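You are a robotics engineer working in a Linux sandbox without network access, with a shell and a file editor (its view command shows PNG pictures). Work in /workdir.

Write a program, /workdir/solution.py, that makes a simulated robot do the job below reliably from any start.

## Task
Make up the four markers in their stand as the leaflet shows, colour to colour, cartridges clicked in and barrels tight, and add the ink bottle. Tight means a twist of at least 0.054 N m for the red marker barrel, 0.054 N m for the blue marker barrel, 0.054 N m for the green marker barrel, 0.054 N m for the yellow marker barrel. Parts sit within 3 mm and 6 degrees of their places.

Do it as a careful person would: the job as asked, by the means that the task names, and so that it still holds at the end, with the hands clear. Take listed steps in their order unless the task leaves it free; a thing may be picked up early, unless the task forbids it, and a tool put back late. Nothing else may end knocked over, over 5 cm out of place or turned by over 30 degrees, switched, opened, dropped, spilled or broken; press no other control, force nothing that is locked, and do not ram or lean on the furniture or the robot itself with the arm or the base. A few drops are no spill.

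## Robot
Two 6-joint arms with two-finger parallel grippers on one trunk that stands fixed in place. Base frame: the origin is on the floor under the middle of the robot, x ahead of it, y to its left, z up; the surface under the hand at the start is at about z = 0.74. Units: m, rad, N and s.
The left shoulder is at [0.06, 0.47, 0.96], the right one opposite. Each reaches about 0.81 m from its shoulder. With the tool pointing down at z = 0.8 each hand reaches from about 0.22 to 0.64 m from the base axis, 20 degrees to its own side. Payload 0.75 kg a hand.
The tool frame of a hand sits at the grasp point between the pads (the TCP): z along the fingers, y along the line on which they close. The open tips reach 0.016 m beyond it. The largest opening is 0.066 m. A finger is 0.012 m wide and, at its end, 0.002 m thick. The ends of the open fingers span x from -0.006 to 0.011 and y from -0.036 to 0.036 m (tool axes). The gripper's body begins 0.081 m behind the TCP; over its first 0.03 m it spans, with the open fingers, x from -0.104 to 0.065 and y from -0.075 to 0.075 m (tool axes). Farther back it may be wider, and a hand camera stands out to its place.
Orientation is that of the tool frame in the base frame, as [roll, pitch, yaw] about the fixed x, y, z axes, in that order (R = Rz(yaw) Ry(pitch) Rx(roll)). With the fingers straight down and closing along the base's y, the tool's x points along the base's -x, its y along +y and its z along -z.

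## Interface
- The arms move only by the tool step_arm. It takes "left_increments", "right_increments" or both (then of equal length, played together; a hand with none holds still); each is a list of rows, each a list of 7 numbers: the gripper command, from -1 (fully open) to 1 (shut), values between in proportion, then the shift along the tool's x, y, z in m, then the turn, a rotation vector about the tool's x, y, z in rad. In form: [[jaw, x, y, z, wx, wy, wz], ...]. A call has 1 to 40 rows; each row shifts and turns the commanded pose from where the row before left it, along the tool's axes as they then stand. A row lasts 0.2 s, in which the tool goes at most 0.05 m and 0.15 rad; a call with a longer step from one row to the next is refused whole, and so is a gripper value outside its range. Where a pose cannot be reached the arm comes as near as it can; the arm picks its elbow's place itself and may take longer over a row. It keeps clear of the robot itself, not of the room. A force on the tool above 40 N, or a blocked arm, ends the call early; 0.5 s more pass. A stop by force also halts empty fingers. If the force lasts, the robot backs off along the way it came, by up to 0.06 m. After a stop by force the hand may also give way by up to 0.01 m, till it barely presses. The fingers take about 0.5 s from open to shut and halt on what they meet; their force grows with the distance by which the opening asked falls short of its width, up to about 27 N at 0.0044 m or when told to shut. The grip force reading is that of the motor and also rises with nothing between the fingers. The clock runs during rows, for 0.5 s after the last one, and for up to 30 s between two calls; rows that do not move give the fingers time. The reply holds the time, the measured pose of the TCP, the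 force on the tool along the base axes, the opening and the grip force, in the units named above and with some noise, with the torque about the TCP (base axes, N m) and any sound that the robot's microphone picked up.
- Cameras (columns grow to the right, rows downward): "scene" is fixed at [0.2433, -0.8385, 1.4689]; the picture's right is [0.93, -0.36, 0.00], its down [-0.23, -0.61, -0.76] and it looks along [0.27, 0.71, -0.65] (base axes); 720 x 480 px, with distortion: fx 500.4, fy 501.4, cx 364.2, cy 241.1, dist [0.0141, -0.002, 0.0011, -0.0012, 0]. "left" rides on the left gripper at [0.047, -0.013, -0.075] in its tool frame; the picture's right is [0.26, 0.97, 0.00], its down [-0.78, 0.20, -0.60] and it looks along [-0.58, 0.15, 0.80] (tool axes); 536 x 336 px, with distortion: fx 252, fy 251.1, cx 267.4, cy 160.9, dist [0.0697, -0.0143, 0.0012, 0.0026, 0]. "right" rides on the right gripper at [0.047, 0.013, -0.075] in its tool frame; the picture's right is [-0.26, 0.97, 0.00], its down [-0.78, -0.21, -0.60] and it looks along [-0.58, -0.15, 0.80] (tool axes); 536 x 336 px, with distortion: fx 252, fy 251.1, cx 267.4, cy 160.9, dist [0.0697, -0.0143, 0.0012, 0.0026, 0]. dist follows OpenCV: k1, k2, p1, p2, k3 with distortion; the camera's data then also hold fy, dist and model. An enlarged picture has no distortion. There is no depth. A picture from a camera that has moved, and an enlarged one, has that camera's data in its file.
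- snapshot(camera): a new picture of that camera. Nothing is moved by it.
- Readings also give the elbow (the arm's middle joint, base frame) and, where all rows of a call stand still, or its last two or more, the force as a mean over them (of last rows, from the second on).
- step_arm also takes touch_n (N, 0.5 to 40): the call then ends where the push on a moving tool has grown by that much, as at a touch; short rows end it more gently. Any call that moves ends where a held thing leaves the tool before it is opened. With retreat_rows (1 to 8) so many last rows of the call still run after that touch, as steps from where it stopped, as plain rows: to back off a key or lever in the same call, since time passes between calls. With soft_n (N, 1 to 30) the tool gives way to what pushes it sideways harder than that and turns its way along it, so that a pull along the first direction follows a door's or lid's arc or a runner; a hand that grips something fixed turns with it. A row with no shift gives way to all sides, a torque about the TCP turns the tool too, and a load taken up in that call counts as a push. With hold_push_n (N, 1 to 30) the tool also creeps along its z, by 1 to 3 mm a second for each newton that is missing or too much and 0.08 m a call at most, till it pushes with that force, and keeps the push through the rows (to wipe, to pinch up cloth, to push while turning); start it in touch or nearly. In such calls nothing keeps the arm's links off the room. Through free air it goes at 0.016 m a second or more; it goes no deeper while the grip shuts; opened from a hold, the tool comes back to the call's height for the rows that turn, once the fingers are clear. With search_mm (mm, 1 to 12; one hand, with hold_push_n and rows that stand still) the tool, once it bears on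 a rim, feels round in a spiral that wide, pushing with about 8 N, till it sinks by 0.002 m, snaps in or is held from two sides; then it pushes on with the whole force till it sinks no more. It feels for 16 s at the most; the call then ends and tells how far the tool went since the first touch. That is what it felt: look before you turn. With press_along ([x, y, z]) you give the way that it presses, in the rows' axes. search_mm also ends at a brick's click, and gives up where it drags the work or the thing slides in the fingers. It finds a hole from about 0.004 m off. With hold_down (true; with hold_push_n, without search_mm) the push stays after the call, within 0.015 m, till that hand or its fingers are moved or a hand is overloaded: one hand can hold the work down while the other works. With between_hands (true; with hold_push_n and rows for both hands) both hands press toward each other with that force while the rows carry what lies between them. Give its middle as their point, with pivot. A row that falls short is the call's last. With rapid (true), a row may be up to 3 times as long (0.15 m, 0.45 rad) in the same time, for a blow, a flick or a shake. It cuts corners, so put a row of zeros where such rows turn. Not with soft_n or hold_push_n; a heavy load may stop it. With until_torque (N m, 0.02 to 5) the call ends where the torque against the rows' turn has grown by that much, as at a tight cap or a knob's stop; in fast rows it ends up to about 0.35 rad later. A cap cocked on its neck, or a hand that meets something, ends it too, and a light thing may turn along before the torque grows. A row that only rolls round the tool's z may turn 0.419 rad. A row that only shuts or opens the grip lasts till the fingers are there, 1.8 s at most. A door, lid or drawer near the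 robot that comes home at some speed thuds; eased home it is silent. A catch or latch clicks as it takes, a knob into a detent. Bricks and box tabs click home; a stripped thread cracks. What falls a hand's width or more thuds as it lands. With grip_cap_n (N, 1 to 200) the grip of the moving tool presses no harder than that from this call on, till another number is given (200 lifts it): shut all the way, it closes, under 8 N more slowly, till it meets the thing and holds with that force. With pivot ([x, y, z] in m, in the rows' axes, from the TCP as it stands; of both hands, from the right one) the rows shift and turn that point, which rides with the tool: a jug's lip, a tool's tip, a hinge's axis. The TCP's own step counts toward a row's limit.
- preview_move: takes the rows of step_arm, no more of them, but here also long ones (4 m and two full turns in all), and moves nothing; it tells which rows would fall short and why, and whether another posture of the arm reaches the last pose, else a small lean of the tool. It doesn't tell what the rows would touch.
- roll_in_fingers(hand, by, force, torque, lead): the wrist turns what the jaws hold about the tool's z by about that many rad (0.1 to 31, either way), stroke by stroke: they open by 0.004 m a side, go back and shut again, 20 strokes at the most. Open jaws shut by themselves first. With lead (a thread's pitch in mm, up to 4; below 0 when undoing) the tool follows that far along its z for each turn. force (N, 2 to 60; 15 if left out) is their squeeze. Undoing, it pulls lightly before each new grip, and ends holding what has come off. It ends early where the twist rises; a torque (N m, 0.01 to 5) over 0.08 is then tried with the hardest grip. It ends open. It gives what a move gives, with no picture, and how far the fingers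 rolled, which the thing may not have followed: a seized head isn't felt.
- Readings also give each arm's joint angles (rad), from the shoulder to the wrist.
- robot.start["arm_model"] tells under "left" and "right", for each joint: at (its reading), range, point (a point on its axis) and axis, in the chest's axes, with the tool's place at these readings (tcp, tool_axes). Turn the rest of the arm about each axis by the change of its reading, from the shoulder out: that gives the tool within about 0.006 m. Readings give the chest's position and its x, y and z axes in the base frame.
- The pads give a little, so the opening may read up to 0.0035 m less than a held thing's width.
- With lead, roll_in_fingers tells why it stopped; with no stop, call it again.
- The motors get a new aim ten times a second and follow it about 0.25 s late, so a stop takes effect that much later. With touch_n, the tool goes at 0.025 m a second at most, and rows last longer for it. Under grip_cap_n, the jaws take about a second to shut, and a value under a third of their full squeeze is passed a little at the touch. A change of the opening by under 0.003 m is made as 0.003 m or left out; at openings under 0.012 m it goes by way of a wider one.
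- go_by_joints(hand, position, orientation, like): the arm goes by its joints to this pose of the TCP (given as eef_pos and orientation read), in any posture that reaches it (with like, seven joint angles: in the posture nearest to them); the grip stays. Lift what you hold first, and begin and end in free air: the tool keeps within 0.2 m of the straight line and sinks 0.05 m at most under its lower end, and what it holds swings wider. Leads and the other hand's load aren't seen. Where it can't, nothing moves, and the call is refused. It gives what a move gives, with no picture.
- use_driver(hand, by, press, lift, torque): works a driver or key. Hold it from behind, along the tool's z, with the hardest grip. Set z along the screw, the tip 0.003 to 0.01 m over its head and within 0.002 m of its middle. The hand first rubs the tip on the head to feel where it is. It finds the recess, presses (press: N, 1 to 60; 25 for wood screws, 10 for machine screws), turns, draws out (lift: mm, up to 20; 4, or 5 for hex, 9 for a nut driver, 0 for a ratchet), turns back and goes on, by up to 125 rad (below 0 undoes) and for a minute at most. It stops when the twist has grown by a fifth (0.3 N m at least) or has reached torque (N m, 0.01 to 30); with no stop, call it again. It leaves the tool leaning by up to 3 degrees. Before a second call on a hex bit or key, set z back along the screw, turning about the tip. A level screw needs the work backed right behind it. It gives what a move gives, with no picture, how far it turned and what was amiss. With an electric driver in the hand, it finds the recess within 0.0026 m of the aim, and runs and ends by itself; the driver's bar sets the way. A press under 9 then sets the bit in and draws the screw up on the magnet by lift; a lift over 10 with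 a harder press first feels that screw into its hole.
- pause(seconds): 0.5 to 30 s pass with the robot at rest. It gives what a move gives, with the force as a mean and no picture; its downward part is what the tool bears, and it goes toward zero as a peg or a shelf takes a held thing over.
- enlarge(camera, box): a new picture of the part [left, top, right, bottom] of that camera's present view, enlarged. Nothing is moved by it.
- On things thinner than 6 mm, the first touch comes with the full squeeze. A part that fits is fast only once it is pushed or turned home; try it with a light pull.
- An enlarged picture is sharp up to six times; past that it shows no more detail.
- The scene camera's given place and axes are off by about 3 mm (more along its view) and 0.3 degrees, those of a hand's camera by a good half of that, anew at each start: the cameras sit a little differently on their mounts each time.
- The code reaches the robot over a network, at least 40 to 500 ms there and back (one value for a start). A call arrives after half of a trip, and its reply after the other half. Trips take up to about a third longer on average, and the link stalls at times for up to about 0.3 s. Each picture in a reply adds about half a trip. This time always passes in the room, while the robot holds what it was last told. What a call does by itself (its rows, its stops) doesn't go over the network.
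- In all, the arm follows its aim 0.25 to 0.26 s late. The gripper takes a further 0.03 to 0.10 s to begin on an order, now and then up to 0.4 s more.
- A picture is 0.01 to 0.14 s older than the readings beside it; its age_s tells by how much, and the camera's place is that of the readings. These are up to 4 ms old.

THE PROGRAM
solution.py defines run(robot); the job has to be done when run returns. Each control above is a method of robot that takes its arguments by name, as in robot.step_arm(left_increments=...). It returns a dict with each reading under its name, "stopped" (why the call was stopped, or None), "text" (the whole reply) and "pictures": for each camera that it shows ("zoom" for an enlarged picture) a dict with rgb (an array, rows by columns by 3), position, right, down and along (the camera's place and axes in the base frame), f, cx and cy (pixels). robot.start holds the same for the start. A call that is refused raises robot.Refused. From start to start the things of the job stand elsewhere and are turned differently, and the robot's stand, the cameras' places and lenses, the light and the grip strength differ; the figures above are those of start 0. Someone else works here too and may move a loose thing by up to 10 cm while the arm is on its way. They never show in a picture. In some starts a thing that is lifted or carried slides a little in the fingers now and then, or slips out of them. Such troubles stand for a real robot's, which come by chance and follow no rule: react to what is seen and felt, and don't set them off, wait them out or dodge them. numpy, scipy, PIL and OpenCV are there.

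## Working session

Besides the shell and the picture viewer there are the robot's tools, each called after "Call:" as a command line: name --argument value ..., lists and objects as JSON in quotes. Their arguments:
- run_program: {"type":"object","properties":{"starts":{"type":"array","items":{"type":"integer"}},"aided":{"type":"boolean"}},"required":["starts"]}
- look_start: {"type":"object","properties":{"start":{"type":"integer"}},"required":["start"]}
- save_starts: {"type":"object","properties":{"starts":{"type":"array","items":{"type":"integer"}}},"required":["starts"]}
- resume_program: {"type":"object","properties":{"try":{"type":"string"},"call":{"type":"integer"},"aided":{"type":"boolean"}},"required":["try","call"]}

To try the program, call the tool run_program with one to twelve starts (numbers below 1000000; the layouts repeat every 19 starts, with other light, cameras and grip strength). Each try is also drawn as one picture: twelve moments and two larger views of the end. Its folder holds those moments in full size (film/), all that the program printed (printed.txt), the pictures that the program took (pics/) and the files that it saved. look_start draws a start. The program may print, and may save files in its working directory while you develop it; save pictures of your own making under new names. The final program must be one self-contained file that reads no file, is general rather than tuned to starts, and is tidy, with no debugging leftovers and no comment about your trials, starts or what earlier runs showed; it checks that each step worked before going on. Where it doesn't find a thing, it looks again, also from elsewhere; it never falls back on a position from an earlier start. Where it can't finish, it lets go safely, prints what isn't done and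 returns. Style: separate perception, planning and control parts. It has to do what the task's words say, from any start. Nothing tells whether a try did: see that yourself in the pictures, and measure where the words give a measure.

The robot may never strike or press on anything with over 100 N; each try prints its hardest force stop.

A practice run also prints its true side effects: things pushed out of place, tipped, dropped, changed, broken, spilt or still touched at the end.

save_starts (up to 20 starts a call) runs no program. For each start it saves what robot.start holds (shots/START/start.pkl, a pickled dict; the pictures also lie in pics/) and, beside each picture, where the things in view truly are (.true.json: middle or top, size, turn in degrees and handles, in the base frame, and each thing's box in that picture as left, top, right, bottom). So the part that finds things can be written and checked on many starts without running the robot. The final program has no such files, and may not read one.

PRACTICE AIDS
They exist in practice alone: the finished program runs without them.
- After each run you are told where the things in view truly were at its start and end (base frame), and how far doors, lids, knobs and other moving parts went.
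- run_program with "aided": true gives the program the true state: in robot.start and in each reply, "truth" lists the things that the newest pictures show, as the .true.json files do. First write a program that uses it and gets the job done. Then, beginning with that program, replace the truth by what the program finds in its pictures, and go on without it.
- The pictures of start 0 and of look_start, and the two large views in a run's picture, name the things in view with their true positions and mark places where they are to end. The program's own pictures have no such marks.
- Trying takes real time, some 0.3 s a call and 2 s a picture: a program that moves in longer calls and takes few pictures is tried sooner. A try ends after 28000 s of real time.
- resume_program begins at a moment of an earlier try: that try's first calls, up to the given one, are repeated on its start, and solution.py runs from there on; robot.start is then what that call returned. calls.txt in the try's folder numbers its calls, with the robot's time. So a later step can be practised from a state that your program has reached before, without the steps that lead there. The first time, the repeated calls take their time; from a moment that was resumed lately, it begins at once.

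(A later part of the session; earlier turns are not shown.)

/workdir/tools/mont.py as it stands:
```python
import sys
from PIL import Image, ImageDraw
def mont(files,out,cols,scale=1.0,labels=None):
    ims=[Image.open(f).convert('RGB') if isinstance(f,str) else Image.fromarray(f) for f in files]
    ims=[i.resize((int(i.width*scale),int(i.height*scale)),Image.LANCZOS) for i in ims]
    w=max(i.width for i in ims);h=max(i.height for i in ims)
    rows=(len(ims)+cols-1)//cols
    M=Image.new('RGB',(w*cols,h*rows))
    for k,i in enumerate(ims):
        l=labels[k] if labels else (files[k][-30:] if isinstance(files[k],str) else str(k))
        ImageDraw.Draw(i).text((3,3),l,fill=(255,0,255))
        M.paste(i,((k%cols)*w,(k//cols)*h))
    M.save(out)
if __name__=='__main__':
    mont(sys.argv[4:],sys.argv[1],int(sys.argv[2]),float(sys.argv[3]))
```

```bash
cd /workdir; cat runs/003*/printed.txt | cut -c1-400
```

```text
start 0.0 [0.3542 0.2231 1.0627] [ 3.135 -0.007  3.14 ] [-0.3, 0.3, -0.1] [0.698, 0.089, 0.0, 1.452, 0.0, 1.611, 0.696] None
zero 0.8 [0.3542 0.2231 1.0627] [ 3.135 -0.007  3.14 ] [0.5, 0.3, -0.2] [0.698, 0.089, 0.0, 1.452, 0.0, 1.611, 0.696] None
zero 1.6 [0.3542 0.2231 1.0628] [ 3.135 -0.007  3.14 ] [0.3, 0.0, -0.2] [0.698, 0.089, 0.0, 1.452, 0.0, 1.611, 0.696] None
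down .15 3.2 [0.3545 0.2227 0.9205] [-3.14   0.005  3.138] [1.1, 0.1, 4.0] [0.7, 0.175, 0.0, 1.824, -0.002, 1.14, 0.696] None
zero 4.0 [0.3545 0.2225 0.9197] [-3.14   0.005  3.138] [1.3, -0.2, 5.0] [0.7, 0.176, 0.0, 1.826, -0.002, 1.134, 0.696] None
zero 4.8 [0.3544 0.2226 0.9195] [-3.14   0.005  3.138] [0.4, 0.8, 4.5] [0.7, 0.176, 0.0, 1.827, -0.002, 1.134, 0.696] None
x+1 5.7 [0.3543 0.2225 0.9189] [-3.14   0.005  3.138] [0.6, -1.0, 4.0] [0.7, 0.176, 0.0, 1.827, -0.002, 1.133, 0.696] None
x+1 6.4 [0.3532 0.2235 0.9173] [3.14  0.002 3.138] [3.3, -1.0, 3.4] [0.7, 0.176, 0.0, 1.833, 0.0, 1.133, 0.696] None
x+1 7.2 [0.3524 0.2237 0.9165] [3.14  0.    3.138] [3.0, -1.7, 3.3] [0.7, 0.178, 0.0, 1.836, 0.0, 1.131, 0.696] None
x+1 8.0 [0.3519 0.2233 0.9163] [3.14  0.    3.138] [2.6, -0.2, 2.6] [0.702, 0.178, 0.0, 1.836, 0.0, 1.131, 0.698] None
x+1 8.8 [0.3508 0.2239 0.9155] [ 3.138 -0.003  3.138] [3.9, -1.6, 2.1] [0.703, 0.178, 0.0, 1.84, 0.0, 1.129, 0.7] None
x+1 9.6 [0.3503 0.2234 0.9152] [ 3.138 -0.003  3.14 ] [3.4, -2.6, 1.2] [0.705, 0.178, 0.0, 1.841, 0.0, 1.129, 0.702] None
x+1 10.4 [0.3479 0.2243 0.913 ] [ 3.133 -0.009  3.14 ] [6.4, -3.6, 2.7] [0.707, 0.178, 0.0, 1.85, 0.0, 1.127, 0.705] None
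x+1 11.2 [0.3469 0.2241 0.9125] [ 3.133 -0.009  3.14 ] [6.3, -4.0, 1.2] [0.709, 0.176, 0.0, 1.852, 0.0, 1.127, 0.707] None
x+1 11.9 [0.3454 0.2248 0.9107] [ 3.13  -0.012  3.14 ] [6.3, -4.2, 1.1] [0.71, 0.176, 0.0, 1.859, 0.0, 1.124, 0.709] None
x+1 12.7 [0.3444 0.2243 0.9104] [ 3.13  -0.012  3.14 ] [5.8, -4.4, 1.0] [0.714, 0.176, 0.0, 1.861, 0.0, 1.124, 0.712] None
x-1 13.5 [0.3443 0.2243 0.9104] [ 3.13  -0.012  3.14 ] [5.2, -4.2, 0.0] [0.714, 0.176, 0.0, 1.861, 0.0, 1.124, 0.712] None
x-1 14.3 [0.3442 0.2242 0.9105] [ 3.13  -0.012  3.14 ] [2.1, -1.5, -1.2] [0.714, 0.176, 0.0, 1.861, 0.0, 1.124, 0.712] None
x-1 15.1 [0.3443 0.2242 0.9106] [ 3.13  -0.012  3.14 ] [-2.0, 1.5, -2.3] [0.714, 0.176, 0.0, 1.861, 0.0, 1.124, 0.712] None
x-1 15.9 [0.3448 0.2246 0.9107] [ 3.13  -0.012  3.14 ] [-4.0, 4.3, -1.6] [0.712, 0.176, 0.0, 1.859, 0.0, 1.124, 0.71] None
x-1 16.7 [0.3456 0.2249 0.911 ] [ 3.131 -0.012  3.14 ] [-5.4, 4.1, -2.2] [0.71, 0.176, 0.0, 1.859, 0.0, 1.124, 0.707] None
x-1 17.5 [0.3482 0.2241 0.9128] [ 3.135 -0.007  3.14 ] [-6.4, 4.5, -1.6] [0.707, 0.176, 0.0, 1.85, 0.0, 1.124, 0.705] None
x-1 18.2 [0.3489 0.2247 0.9133] [ 3.136 -0.005  3.14 ] [-6.8, 4.6, -2.4] [0.703, 0.176, 0.0, 1.85, 0.0, 1.124, 0.702] None
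x-1 19.0 [0.3492 0.2248 0.9134] [ 3.136 -0.005  3.14 ] [-4.6, 3.9, -0.9] [0.703, 0.176, 0.0, 1.848, 0.0, 1.124, 0.7] None
x-1 19.8 [0.3507 0.2253 0.9137] [ 3.138 -0.004  3.14 ] [-6.9, 5.8, -1.6] [0.7, 0.176, 0.0, 1.847, 0.0, 1.124, 0.698] None
x-1 20.6 [0.3513 0.2246 0.9144] [ 3.14  -0.002  3.14 ] [-7.9, 6.3, -1.4] [0.7, 0.176, 0.0, 1.845, 0.0, 1.124, 0.698] None
x-1 21.4 [0.3525 0.2249 0.9148] [ 3.14  -0.002  3.14 ] [-7.7, 6.6, -0.8] [0.698, 0.178, 0.0, 1.841, 0.0, 1.124, 0.695] None
x-1 22.2 [0.3538 0.2241 0.9145] [3.14 0.   3.14] [-8.0, 7.2, -2.4] [0.696, 0.182, 0.0, 1.836, 0.0, 1.124, 0.695] None
y+1 22.9 [0.3545 0.2249 0.9146] [ 3.14  -0.002  3.14 ] [-5.5, 2.2, -0.5] [0.695, 0.183, 0.0, 1.834, 0.0, 1.126, 0.691] None
y+1 23.7 [0.3547 0.2251 0.9146] [ 3.14  -0.002  3.14 ] [-2.3, 1.5, 0.3] [0.693, 0.183, 0.0, 1.834, 0.0, 1.127, 0.691] None
y+1 24.5 [0.3553 0.2253 0.9144] [ 3.14  -0.002  3.14 ] [-2.0, 0.8, 0.6] [0.691, 0.183, 0.0, 1.834, 0.0, 1.127, 0.689] None
y+1 25.3 [0.3559 0.2265 0.9143] [ 3.14  -0.002  3.14 ] [0.9, -0.7, 0.4] [0.688, 0.183, 0.0, 1.834, 0.0, 1.127, 0.686] None
y+1 26.1 [0.3567 0.2274 0.9144] [ 3.14  -0.002  3.14 ] [0.6, -1.1, 0.4] [0.686, 0.185, 0.0, 1.834, 0.0, 1.127, 0.684] None
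y+1 26.9 [0.3568 0.2277 0.9143] [ 3.138 -0.003 -3.142] [3.7, -4.3, 1.9] [0.684, 0.185, 0.0, 1.834, 0.0, 1.127, 0.682] None
y+1 27.7 [0.3561 0.2291 0.9129] [ 3.136 -0.007 -3.141] [3.4, -3.9, 1.2] [0.682, 0.185, 0.0, 1.84, 0.0, 1.127, 0.681] None
y+1 28.5 [0.3552 0.2303 0.9121] [ 3.134 -0.009  3.141] [3.6, -4.4, 1.2] [0.682, 0.183, 0.0, 1.843, 0.0, 1.126, 0.681] None
y+1 29.3 [0.3554 0.2314 0.9116] [ 3.133 -0.011  3.14 ] [4.8, -4.9, 0.6] [0.679, 0.183, 0.0, 1.845, 0.0, 1.126, 0.677] None
y+1 30.1 [0.3558 0.2334 0.911 ] [ 3.131 -0.012  3.14 ] [5.1, -4.8, 1.0] [0.674, 0.183, 0.0, 1.848, 0.0, 1.126, 0.672] None
y-1 30.9 [0.3558 0.2336 0.911 ] [ 3.131 -0.012  3.14 ] [2.9, -2.8, -1.7] [0.674, 0.183, 0.0, 1.848, 0.0, 1.126, 0.672] None
y-1 31.7 [0.3557 0.2336 0.9111] [ 3.131 -0.012  3.14 ] [1.4, -0.5, -3.0] [0.674, 0.183, 0.0, 1.848, 0.0, 1.126, 0.672] None
y-1 32.4 [0.3556 0.2333 0.9112] [ 3.131 -0.012  3.14 ] [0.2, 1.6, -2.0] [0.675, 0.183, 0.0, 1.848, 0.0, 1.127, 0.672] None
y-1 33.2 [0.3549 0.2324 0.911 ] [ 3.131 -0.012  3.14 ] [1.1, 1.5, -1.1] [0.679, 0.183, 0.0, 1.848, 0.0, 1.127, 0.675] None
y-1 34.0 [0.3542 0.2315 0.9111] [ 3.131 -0.012  3.14 ] [-3.3, 4.7, -3.6] [0.681, 0.183, 0.0, 1.848, 0.0, 1.127, 0.679] None
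y-1 34.8 [0.3536 0.2302 0.9113] [ 3.133 -0.012  3.14 ] [-1.0, 0.8, -1.2] [0.686, 0.183, 0.0, 1.847, 0.0, 1.127, 0.682] None
y-1 35.6 [0.353  0.2295 0.9114] [ 3.133 -0.011  3.14 ] [-3.9, 4.4, -1.7] [0.688, 0.183, 0.0, 1.847, 0.0, 1.127, 0.684] None
y-1 36.4 [0.3541 0.2282 0.9128] [ 3.135 -0.007  3.14 ] [-6.3, 6.2, -1.9] [0.688, 0.183, 0.0, 1.841, 0.0, 1.127, 0.686] None
y-1 37.2 [0.3537 0.2276 0.9129] [ 3.136 -0.007  3.139] [-5.8, 4.8, -2.0] [0.689, 0.183, 0.0, 1.841, 0.0, 1.127, 0.688] None
y-1 38.0 [0.3537 0.2258 0.9136] [ 3.138 -0.005  3.14 ] [-6.5, 5.8, -1.1] [0.693, 0.183, 0.0, 1.838, 0.0, 1.127, 0.691] None
y-1 38.8 [0.3539 0.2255 0.9138] [ 3.138 -0.004  3.14 ] [-6.0, 6.7, -1.4] [0.695, 0.183, 0.0, 1.836, 0.0, 1.127, 0.691] None
y-1 39.6 [0.3549 0.2243 0.915 ] [ 3.14  -0.002  3.14 ] [-7.9, 6.7, -1.8] [0.695, 0.185, 0.0, 1.833, 0.0, 1.127, 0.691] None
z-1 40.4 [0.3548 0.2239 0.9151] [-3.142 -0.002  3.14 ] [-6.9, 6.7, -1.1] [0.695, 0.185, 0.0, 1.831, 0.0, 1.127, 0.691] None
z-1 41.1 [0.355  0.2234 0.9158] [-3.142 -0.002  3.14 ] [-7.4, 6.6, -1.3] [0.696, 0.185, 0.0, 1.829, 0.0, 1.131, 0.693] None
z-1 41.9 [0.3546 0.2237 0.916 ] [ 3.138 -0.004  3.14 ] [-6.3, 5.2, -1.5] [0.696, 0.185, 0.0, 1.827, 0.0, 1.134, 0.693] None
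z-1 42.7 [0.3545 0.2233 0.9168] [ 3.138 -0.005  3.14 ] [-6.1, 6.1, -2.2] [0.696, 0.185, 0.0, 1.824, 0.0, 1.14, 0.693] None
z-1 43.5 [0.3542 0.2227 0.9175] [ 3.138 -0.005  3.14 ] [-5.7, 5.8, -3.2] [0.698, 0.185, 0.0, 1.82, 0.0, 1.143, 0.695] None
z-1 44.3 [0.3535 0.2232 0.9175] [ 3.134 -0.009  3.14 ] [-5.7, 4.7, -2.8] [0.698, 0.185, 0.0, 1.82, 0.0, 1.148, 0.695] None
z-1 45.1 [0.3541 0.2228 0.9186] [ 3.134 -0.009  3.14 ] [-4.2, 3.4, -2.5] [0.698, 0.185, 0.0, 1.817, 0.0, 1.15, 0.695] None
z-1 45.9 [0.3541 0.2226 0.9192] [ 3.134 -0.009  3.14 ] [-5.0, 4.0, -2.6] [0.698, 0.185, 0.0, 1.813, 0.0, 1.154, 0.695] None
z-1 46.8 [0.3539 0.2228 0.9194] [ 3.133 -0.011  3.14 ] [-3.3, 3.6, -3.4] [0.698, 0.185, 0.0, 1.813, 0.0, 1.157, 0.695] None
z-1 47.5 [0.3543 0.2225 0.9207] [ 3.133 -0.011  3.14 ] [-4.1, 4.5, -4.3] [0.7, 0.185, 0.0, 1.81, 0.0, 1.161, 0.695] None
z-1 48.3 [0.3542 0.2226 0.9208] [ 3.133 -0.012  3.14 ] [-1.7, 1.7, -2.0] [0.7, 0.185, 0.0, 1.808, 0.0, 1.162, 0.695] None
z-1 49.2 [0.3538 0.2227 0.9211] [ 3.131 -0.014  3.138] [-3.9, 2.5, -3.3] [0.7, 0.185, 0.0, 1.808, 0.0, 1.166, 0.695] None
z-1 50.0 [0.3534 0.223  0.9214] [ 3.13  -0.016  3.138] [-4.1, 1.8, -4.4] [0.7, 0.185, 0.0, 1.806, 0.002, 1.171, 0.695] None
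z-1 50.8 [0.3538 0.2227 0.9226] [ 3.128 -0.016  3.138] [-3.9, 2.8, -4.0] [0.7, 0.185, 0.0, 1.803, 0.002, 1.175, 0.695] None
z+1 51.6 [0.354  0.2226 0.9228] [ 3.129 -0.016  3.14 ] [-1.5, 0.3, -3.0] [0.7, 0.185, 0.0, 1.803, 0.002, 1.175, 0.695] None
z+1 52.4 [0.3541 0.2226 0.9229] [ 3.129 -0.016  3.14 ] [1.4, -2.0, -1.0] [0.698, 0.185, 0.0, 1.801, 0.002, 1.175, 0.695] None
z+1 53.2 [0.3546 0.2221 0.923 ] [ 3.131 -0.012  3.14 ] [5.5, -4.8, 2.3] [0.698, 0.185, 0.0, 1.803, 0.002, 1.171, 0.695] None
z+1 54.0 [0.3549 0.2219 0.923 ] [ 3.133 -0.01   3.14 ] [3.2, -2.7, 0.8] [0.698, 0.185, 0.0, 1.803, 0.002, 1.168, 0.695] None
z+1 55.0 [0.3554 0.2216 0.9227] [ 3.134 -0.009  3.14 ] [1.8, -2.1, 2.5] [0.698, 0.185, 0.0, 1.803, 0.002, 1.164, 0.695] None
z+1 55.8 [0.3559 0.2213 0.9226] [ 3.136 -0.005  3.14 ] [3.6, -1.9, 2.6] [0.698, 0.185, 0.0, 1.803, 0.002, 1.162, 0.695] None
z+1 56.6 [0.3562 0.2214 0.9226] [ 3.138 -0.005  3.14 ] [0.9, -1.2, 3.2] [0.698, 0.185, 0.0, 1.803, 0.002, 1.159, 0.695] None
z+1 57.4 [0.356  0.2211 0.922 ] [ 3.14  -0.004  3.14 ] [3.3, -2.7, 3.5] [0.698, 0.185, 0.0, 1.806, 0.002, 1.155, 0.695] None
z+1 58.1 [0.3561 0.2211 0.9218] [ 3.14  -0.002  3.14 ] [2.3, -1.6, 3.5] [0.698, 0.185, 0.0, 1.806, 0.002, 1.154, 0.695] None
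z+1 58.9 [0.3556 0.2213 0.9206] [ 3.14  -0.002  3.14 ] [2.6, -1.7, 3.6] [0.698, 0.185, 0.0, 1.81, 0.002, 1.15, 0.695] None
z+1 59.7 [0.3555 0.2214 0.9205] [ 3.14  -0.004  3.14 ] [2.0, -1.2, 4.1] [0.698, 0.185, 0.0, 1.812, 0.002, 1.15, 0.695] None
z+1 60.5 [0.3558 0.2214 0.9198] [ 3.142 -0.002  3.14 ] [2.2, -2.2, 3.9] [0.698, 0.185, 0.0, 1.813, 0.002, 1.145, 0.695] None
z+1 61.3 [0.3566 0.2209 0.9199] [-3.14   0.002  3.14 ] [0.4, -0.2, 4.2] [0.698, 0.185, 0.0, 1.813, 0.002, 1.141, 0.695] None
z+1 62.1 [0.357  0.2206 0.9194] [-3.138  0.004  3.14 ] [0.5, -1.1, 4.3] [0.698, 0.187, 0.0, 1.813, 0.002, 1.138, 0.695] None
pause 64.7 [0.3568 0.221  0.9185] [-3.14   0.002  3.14 ] [-0.4, 0.3, 3.0] [0.698, 0.187, 0.0, 1.815, 0.002, 1.136, 0.695] None
{'stopped': None, 'text': 'left hand would fall short: row 2 (row 2: joint 2 at its end (1 is at the shoulder); short by 0.351 m and 0.0 rad; no clear posture reaches the last pose from here)', 'left hand would fall short': 'row 2 (row 2: joint 2 at its end (1 is at the shoulder); short by 0.351 m and 0.0 rad; no clear posture reaches the last pose from here)', 'pictures': {}}
```

```bash
cd /workdir; mkdir -p src exp; cat > src/base0.py <<'E'
import numpy as np, pickle, cv2
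from scipy.spatial.transform import Rotation as Ro
np.set_printoptions(precision=4,suppress=True,linewidth=200)
DOWN=np.diag([-1.,1,-1])
def Rz(a): return Ro.from_rotvec([0,0,a]).as_matrix()
def Ry(a): return Ro.from_rotvec([0,a,0]).as_matrix()
def Rx(a): return Ro.from_rotvec([a,0,0]).as_matrix()
class Bot:
    def __init__(s,robot):
        s.robot=robot; s.r=robot.start; s.log=[]; s.cmd={}; s.jaw={'left':-1,'right':-1}
        for h in('left','right'): s.cmd[h]=s.pose(h)
        s.truth={}; s.note(robot.start,'start')
    def note(s,r,tag):
        if 'time_s' in r: s.r=r
        for t in (r.get('truth') or []): s.truth[t['name']]=t
        s.log.append((tag,{k:v for k,v in r.items() if k!='pictures'},{h:s.cmd[h] for h in s.cmd}))
        return r
    def pose(s,h): return np.array(s.r[h+'_eef_pos']),Ro.from_euler('xyz',s.r[h+'_orientation']).as_matrix()
    def rows(s,h,p,R,speed=.03,w=.14,jaw=None,n=None):
        p0,R0=s.cmd[h]; rv=Ro.from_matrix(R0.T@R).as_rotvec()
        n=n or max(1,int(np.ceil(max(np.linalg.norm(p-p0)/speed,np.linalg.norm(rv)/w))))
        if jaw is not None: s.jaw[h]=jaw
        out=[];Rk=R0
        for k in range(n):
            out.append([s.jaw[h],*(Rk.T@(p-p0)/n),*(rv/n)]); Rk=Rk@Ro.from_rotvec(rv/n).as_matrix()
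        s.cmd[h]=(np.array(p,float),R); return [[float(x) for x in r] for r in out]
    def move(s,h,p,R=None,speed=.03,w=.14,jaw=None,still=1,n=None,tag='move',**k):
        R=s.cmd[h][1] if R is None else R
        rows=s.rows(h,np.array(p,float),R,speed,w,jaw,n)+[[s.jaw[h],0,0,0,0,0,0]]*still
        for i in range(0,len(rows),40): r=s.note(s.robot.step_arm(**{h+'_increments':rows[i:i+40]},**k),tag)
        if r['stopped']: print('STOP',r['stopped'])
        return r
    def show(s,h,tag=''):
        r=s.r; print(tag,r['time_s'],np.array(r[h+'_eef_pos']),'d',np.round(1000*(s.pose(h)[0]-s.cmd[h][0]),1),np.array(r[h+'_orientation']),'F',r[h+'_force'],'w',r[h+'_gripper_width'],r[h+'_gripper_force'],r['stopped'] or '',r.get('sound',''))
    def snap(s,c): return s.note(s.robot.snapshot(camera=c),'snap')['pictures'][c]
    def zoom(s,c,box): return s.note(s.robot.enlarge(camera=c,box=[int(b) for b in box]),'zoom')['pictures']['zoom']
    def save(s): pickle.dump(s.log,open('log.pkl','wb'))
def proj(pic,P):
    d=np.asarray(P,float)-pic['position']; z=d@pic['along']
    return np.stack([pic['cx']+pic['f']*(d@pic['right'])/z,pic['cy']+pic['f']*(d@pic['down'])/z],-1)
E
cat > exp/e1.py <<'E'
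def run(robot):
    b=Bot(robot)
    print(robot.start['truth'][:1] if isinstance(robot.start['truth'],list) else robot.start['truth'])
    b.move('right',[.33,-.35,1.02],DOWN)
    for box in ([280,170,480,303],[280,165,400,245],[360,215,480,295]): b.zoom('scene',box)
    # nibs, cartridges through the scene camera
    sc=robot.start['pictures']['scene']
    for n in ['blue nib unit','green nib unit','blue ink cartridge','green marker barrel','ink bottle']:
        P=b.truth[n]['centre'] if n in b.truth else [0.564, -0.411, 0.779]
        u,v=proj(sc,P); b.zoom('scene',[u-60,v-40,u+60,v+40])
    S=np.array([.456,-.075,.78])
    for off,tilt,yaw in [([0,0,.12],0,0),([0,0,.06],0,0),([0,0,.06],0,-.5),([-0.03,0,.1],-.5,0),([0,0,.1],.6,0)]:
        b.move('right',S+off,Rz(yaw)@DOWN@Ry(tilt)); b.show('right')
        b.snap('right'); b.zoom('right',[134,20,402,188])
    b.move('right',[.33,-.35,1.02],DOWN)
    b.move('left',[.43,.25,.85],DOWN); b.show('left')
    b.snap('left'); b.zoom('left',[134,20,402,188])
    b.move('left',[.43,.25,.85],DOWN,jaw=1,still=4); b.show('left')
    b.snap('left'); b.zoom('left',[200,80,334,164])
    b.save()
E
cat src/base0.py exp/e1.py > solution.py
cat > tools/pic.py <<'E'
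import json,numpy as np,cv2,glob,os
from PIL import Image
def load(f):
    f=f[:-4] if f.endswith('.png') else f
    d=json.load(open(f+'.json'))
    for k in('position','right','down','along','dist'):
        if k in d:d[k]=np.array(d[k],float)
    d['rgb']=np.array(Image.open(f+'.png').convert('RGB')); return d
def last(): return sorted(glob.glob('/workdir/runs/*'),key=lambda f:int(os.path.basename(f).split('_')[0]))[-1]
E
```

```text
(no output)
```

Call:
run_program --starts '[9]' --aided true

```text
start 9: the program ran to its end; ended at 23 s after 31 calls; force stops 0; side effects: none; picture: runs/004_start9/film.png
truly, at the start (base frame, m): marker stand middle [0.456, -0.075, 0.76], turned -28.0 degrees; red nib unit middle [0.315, 0.264, 0.756], turned 87.0 degrees; blue nib unit middle [0.439, 0.213, 0.756], turned -24.0 degrees; green nib unit middle [0.436, 0.277, 0.756], turned 37.0 degrees; yellow nib unit middle [0.319, 0.223, 0.756], turned -176.0 degrees; red ink cartridge middle [0.511, 0.228, 0.779], turned -88.0 degrees; red marker barrel middle [0.44, -0.437, 0.789], turned -83.0 degrees; blue ink cartridge middle [0.507, 0.344, 0.779], turned -88.0 degrees; blue marker barrel middle [0.428, -0.348, 0.789], turned -83.0 degrees; green ink cartridge middle [0.514, 0.17, 0.779], turned -88.0 degrees; green marker barrel middle [0.344, -0.359, 0.789], turned -83.0 degrees; yellow ink cartridge middle [0.509, 0.286, 0.779], turned -88.0 degrees; yellow marker barrel middle [0.355, -0.448, 0.789], turned -83.0 degrees; parts board middle [0.455, 0.257, 0.753], turned -88.0 degrees; parts board middle [0.452, -0.415, 0.752], turned -83.0 degrees
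truly, at the end (base frame, m): marker stand middle [0.456, -0.075, 0.76], turned -28.0 degrees; red nib unit middle [0.315, 0.264, 0.756], turned 87.0 degrees; blue nib unit middle [0.439, 0.213, 0.756], turned -24.0 degrees; green nib unit middle [0.436, 0.277, 0.756], turned 37.0 degrees; yellow nib unit middle [0.319, 0.223, 0.756], turned -176.0 degrees; ink bottle middle [0.564, -0.411, 0.779], turned -175.0 degrees; red ink cartridge middle [0.511, 0.228, 0.779], turned -88.0 degrees; red marker barrel middle [0.44, -0.437, 0.789], turned -83.0 degrees; blue ink cartridge middle [0.507, 0.344, 0.779], turned -88.0 degrees; blue marker barrel middle [0.428, -0.348, 0.789], turned -83.0 degrees; green ink cartridge middle [0.514, 0.17, 0.779], turned -88.0 degrees; green marker barrel middle [0.344, -0.359, 0.789], turned -83.0 degrees; yellow ink cartridge middle [0.509, 0.286, 0.779], turned -88.0 degrees; yellow marker barrel middle [0.355, -0.448, 0.789], turned -83.0 degrees; parts board middle [0.455, 0.257, 0.753], turned -88.0 degrees; parts board middle [0.452, -0.415, 0.752], turned -83.0 degrees
[{'name': 'marker stand', 'centre': [0.456, -0.075, 0.76], 'size': [0.276, 0.09, 0.04], 'yaw': -28.0, 'tilt': 0, 'foot_top_z': [0.74, 0.78]}]
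 6.3 [ 0.4565 -0.075   0.9029] d [0.5 0.  2.9] [ 3.136  0.002 -3.138] F [-14.5, -15.4, -2.3] w 0.066 0.0  
 7.8 [ 0.4594 -0.073   0.8475] d [3.4 2.  7.5] [ 3.132  0.007 -3.14 ] F [2.4, 2.9, 4.0] w 0.066 0.1  
 9.6 [ 0.4587 -0.0735  0.8445] d [2.7 1.5 4.5] [3.133 0.    2.643] F [-8.7, -8.6, 0.8] w 0.066 0.0  
 11.9 [ 0.4253 -0.0757  0.8654] d [ -0.7  -0.7 -14.6] [-3.115  0.478 -3.134] F [7.4, 11.6, -2.6] w 0.066 0.0  
 14.1 [ 0.4476 -0.0728  0.884 ] d [-8.4  2.2  4. ] [ 3.133 -0.283 -3.14 ] F [-1.8, -1.2, 1.2] w 0.066 0.0  
 20.2 [0.4285 0.2466 0.8545] d [-1.5 -3.4  4.5] [-3.138  0.009  3.138] F [0.8, -1.1, 3.5] w 0.066 0.0  
 22.5 [0.4292 0.2471 0.8531] d [-0.8 -2.9  3.1] [-3.135  0.009 -3.138] F [1.5, -1.4, 3.8] w 0.0 23.6
```

```bash
cd /workdir; ls runs/004_start9/pics/*.png | xargs -n1 basename | tr '\n' ' '; P=runs/004_start9/pics; python3 tools/mont.py v/a.png 3 0.9 $P/00[1-8]_zoom.png; python3 tools/mont.py v/b.png 4 0.9 $P/009*.png $P/01*.png $P/02*.png
```

```text
000_left.png 000_right.png 000_scene.png 002_zoom.png 003_zoom.png 004_zoom.png 005_zoom.png 006_zoom.png 007_zoom.png 008_zoom.png 009_zoom.png 012_right.png 013_zoom.png 015_right.png 016_zoom.png 018_right.png 019_zoom.png 022_right.png 023_zoom.png 025_right.png 026_zoom.png 030_left.png 031_zoom.png 033_left.png 034_zoom.png 
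```

View /workdir/v/a.png

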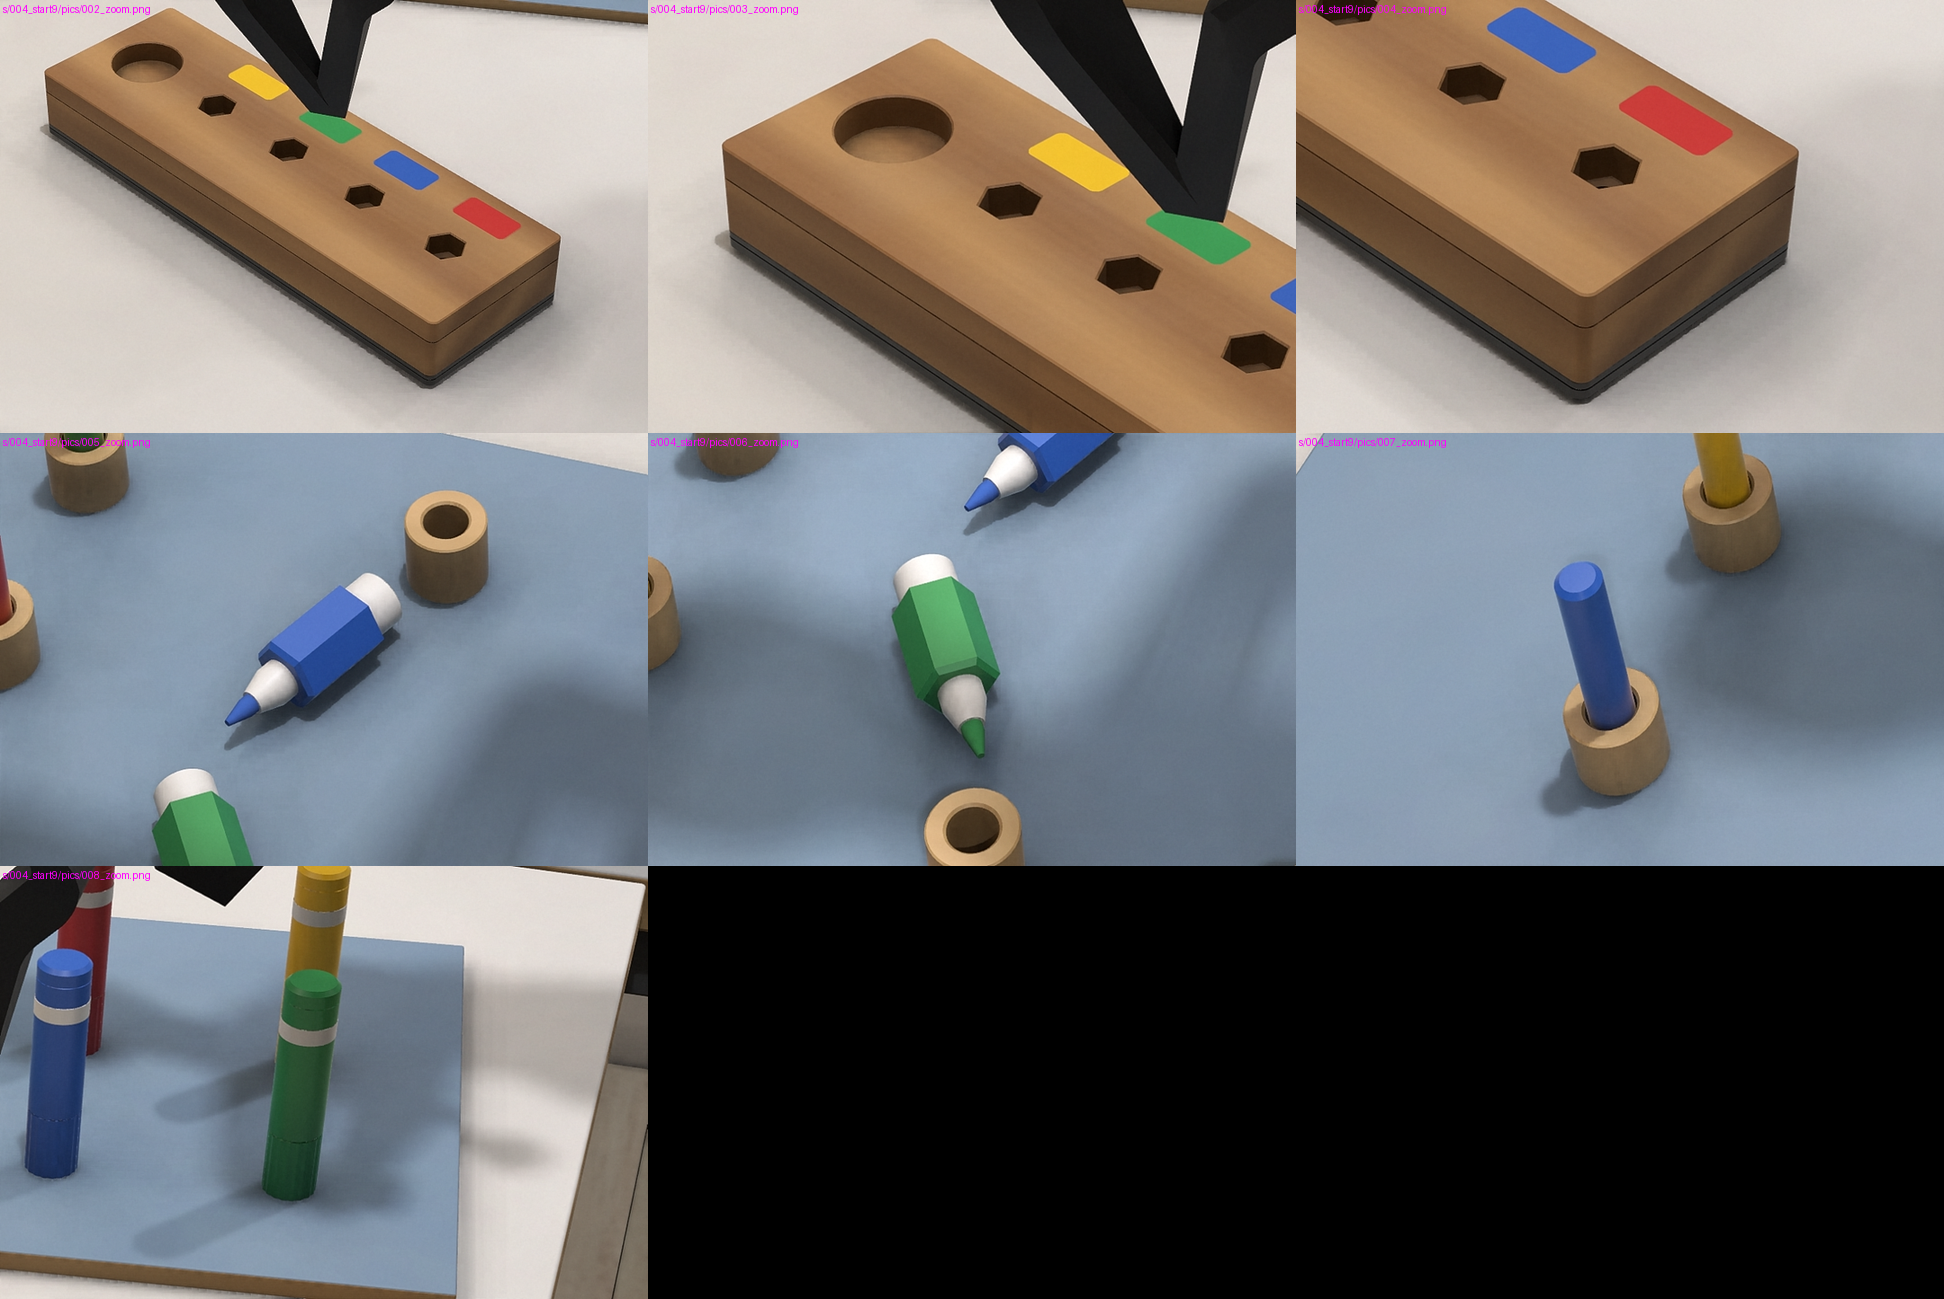

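View /workdir/v/b.png

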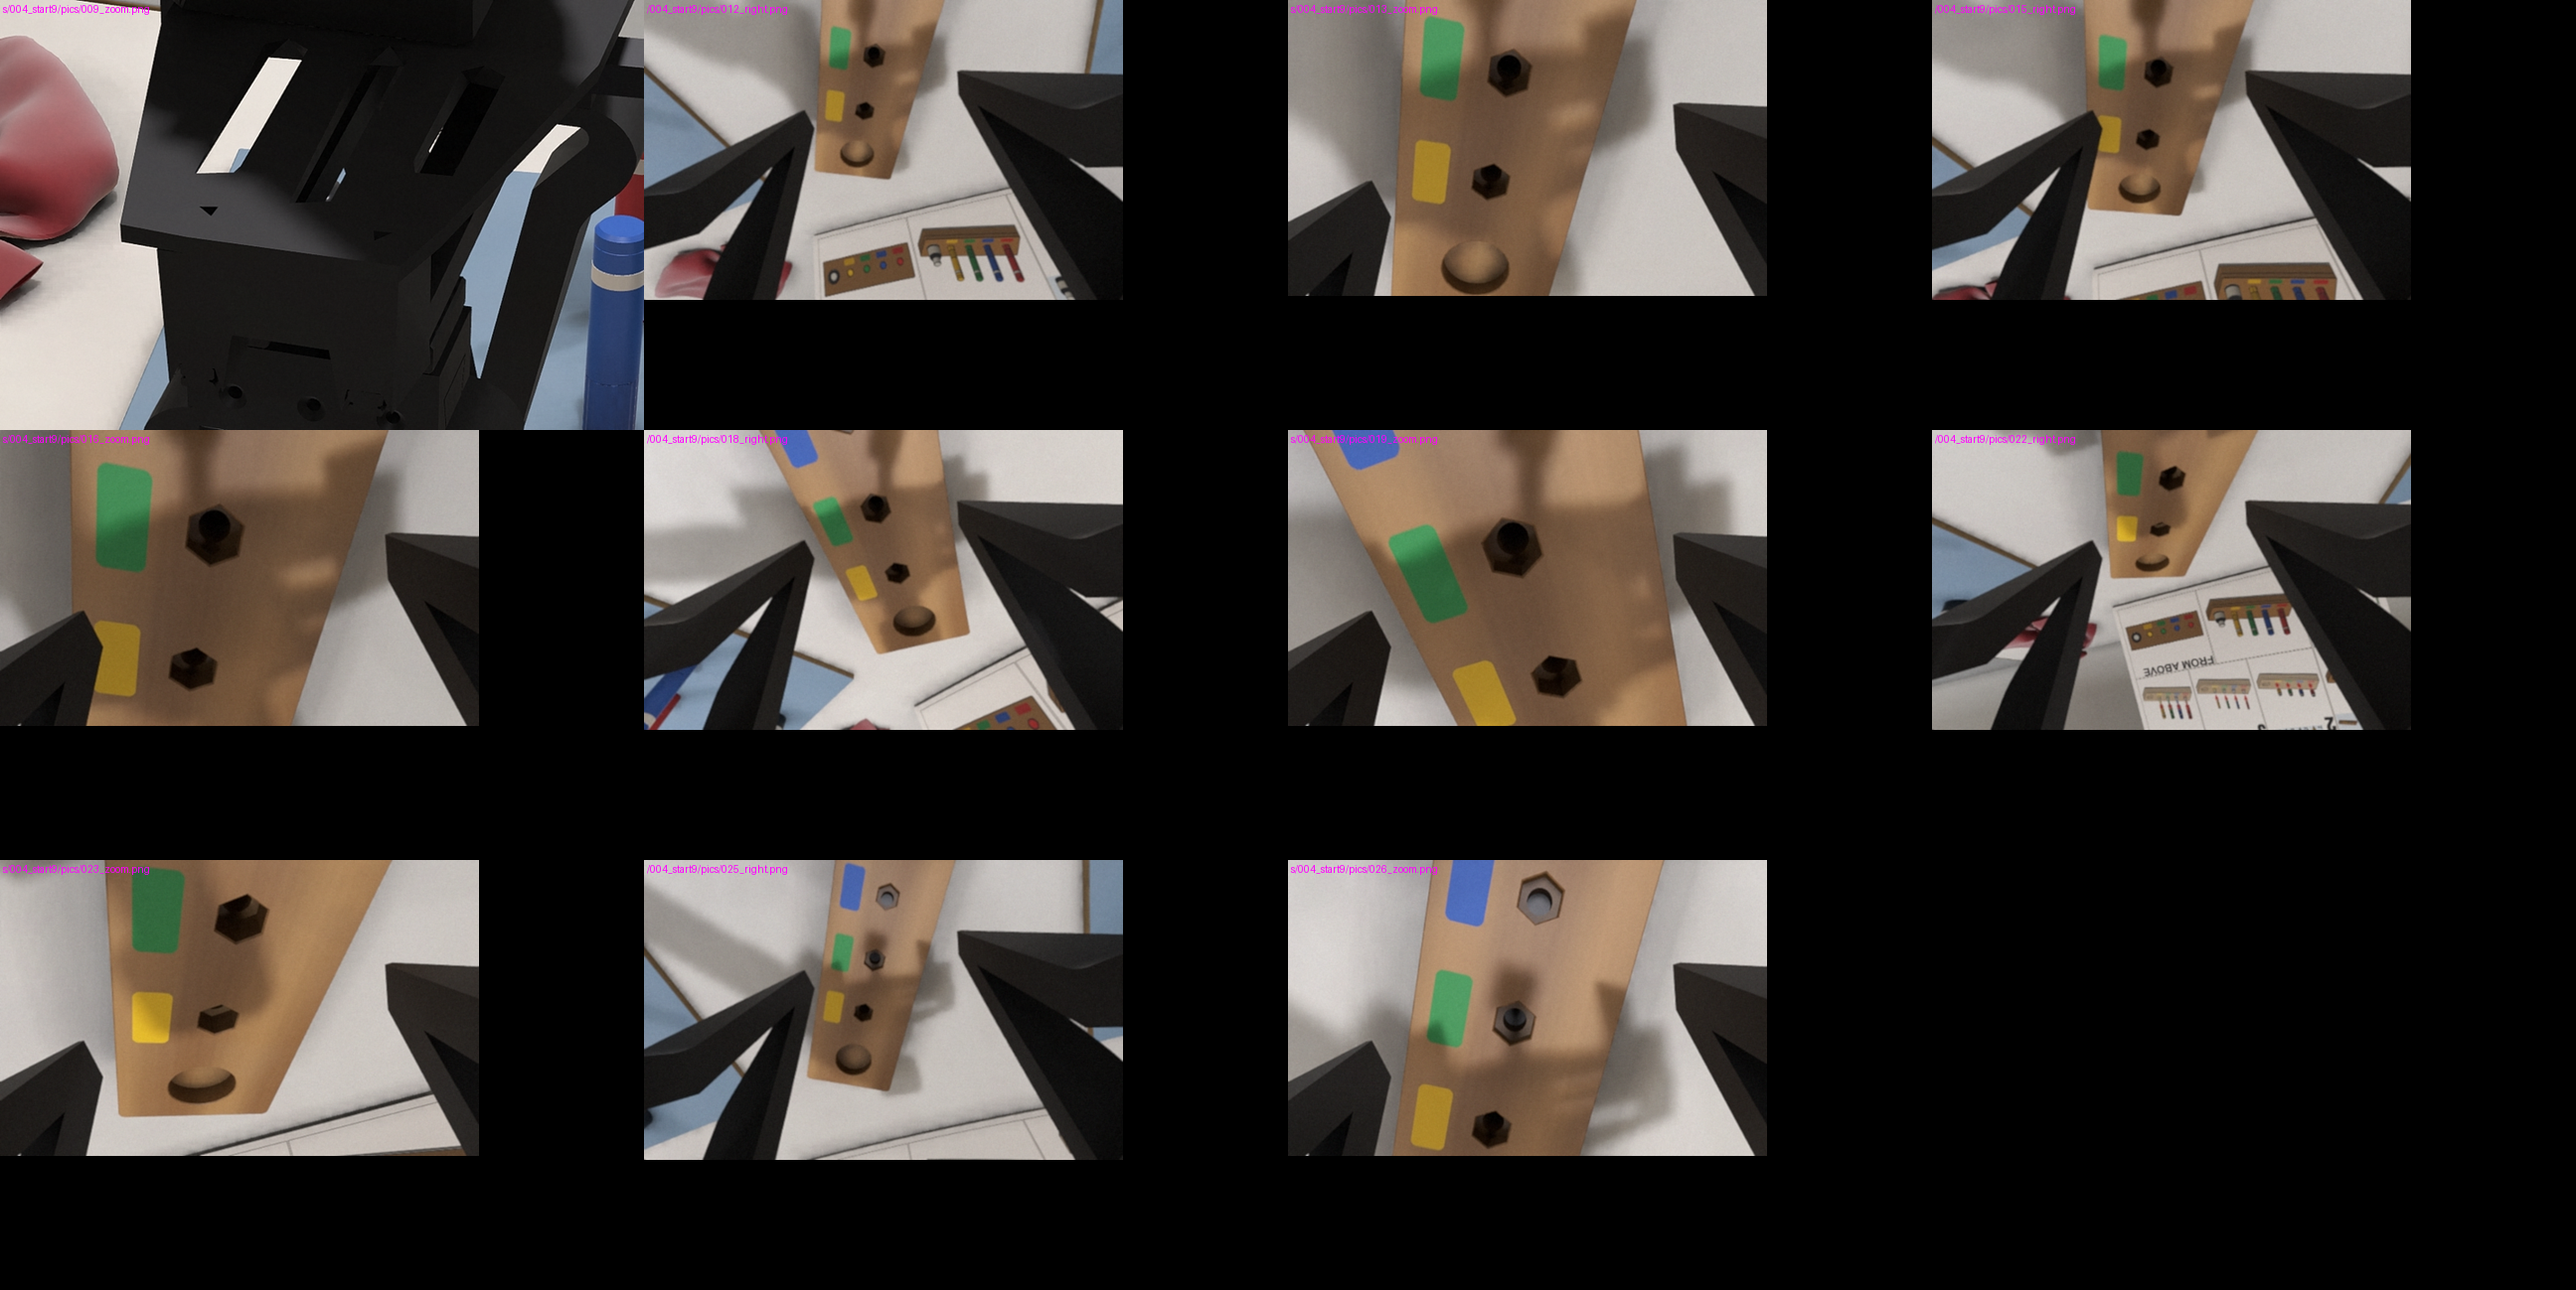

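```bash
cd /workdir; python3 - <<'E'
import pickle,sys,numpy as np,cv2
sys.path.insert(0,'tools')
from pic import *
L=pickle.load(open('runs/004_start9/log.pkl','rb'))
for t,r,c in L:
    if r.get('time_s') in (14.1,11.9): print(r['text'][r['text'].find('right_eef'):])
P='runs/004_start9/pics/'
def rect(pic,C,yaw,z,xr,yr,s):
    xs=np.arange(xr[0],xr[1],s);ys=np.arange(yr[1],yr[0],-s)
    X,Y=np.meshgrid(xs,ys);c,n=np.cos(yaw),np.sin(yaw)
    W=np.stack([C[0]+c*X-n*Y,C[1]+n*X+c*Y,z+0*X],-1)-pic['position']
    zz=W@pic['along'];u=pic['cx']+pic['f']*(W@pic['right'])/zz;v=pic['cy']+pic['f']*(W@pic['down'])/zz
    return cv2.remap(pic['rgb'],u.astype('f4'),v.astype('f4'),cv2.INTER_CUBIC)
im=rect(load(P+'002_zoom'),[.456,-.075],np.radians(-28),.78,(-.15,.15),(-.06,.06),.0002).copy()
for x in range(0,1500,50): cv2.line(im,(x,0),(x,12),(255,0,255))
Image.fromarray(im).save('v/a.png')
import importlib
from mont import mont
mont([P+f for f in ['030_left.png','031_zoom.png','033_left.png','034_zoom.png']],'v/b.png',2,1.2)
E
```

```text
right_eef_pos: [0.4253, -0.0757, 0.8654]
right_orientation: [-3.115, 0.478, -3.134]
right_force: [7.4, 11.6, -2.6]
right_ft_torque: [-0.24, 0.15, -0.15]
right_gripper_width: 0.066
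right_gripper_force: 0.0
right_joint angles: [0.97, 0.585, 0.0, 1.45, -0.52, 0.911, 1.253]
right_elbow: [0.1821, -0.2922, 1.1771]
right joints allow a turn about the tool's z of: [1.745, -4.189]
chest position: [-0.0001, -0.0, 0.96]
chest axes: [[1.0, 0.0, 0.0], [0.0, 1.0, 0.0], [0.0, 0.0, 1.0]]
right_eef_pos: [0.4476, -0.0728, 0.884]
right_orientation: [3.133, -0.283, -3.14]
right_force: [-1.8, -1.2, 1.2]
right_ft_torque: [0.04, -0.16, -0.02]
right_gripper_width: 0.066
right_gripper_force: 0.0
right_joint angles: [0.728, 1.15, 0.0, 0.26, 0.208, 1.932, 0.78]
right_elbow: [0.2829, -0.272, 1.0281]
right hand out of reach, approached as far as the arm can: row 7 (row 7: joint 2 at its end (1 is at the shoulder); short by 0.004 m and 0.14 rad)
right joints allow a turn about the tool's z of: [2.269, -3.84]
chest position: [-0.0001, -0.0, 0.96]
chest axes: [[1.0, 0.0, 0.0], [0.0, 1.0, 0.0], [0.0, 0.0, 1.0]]
```

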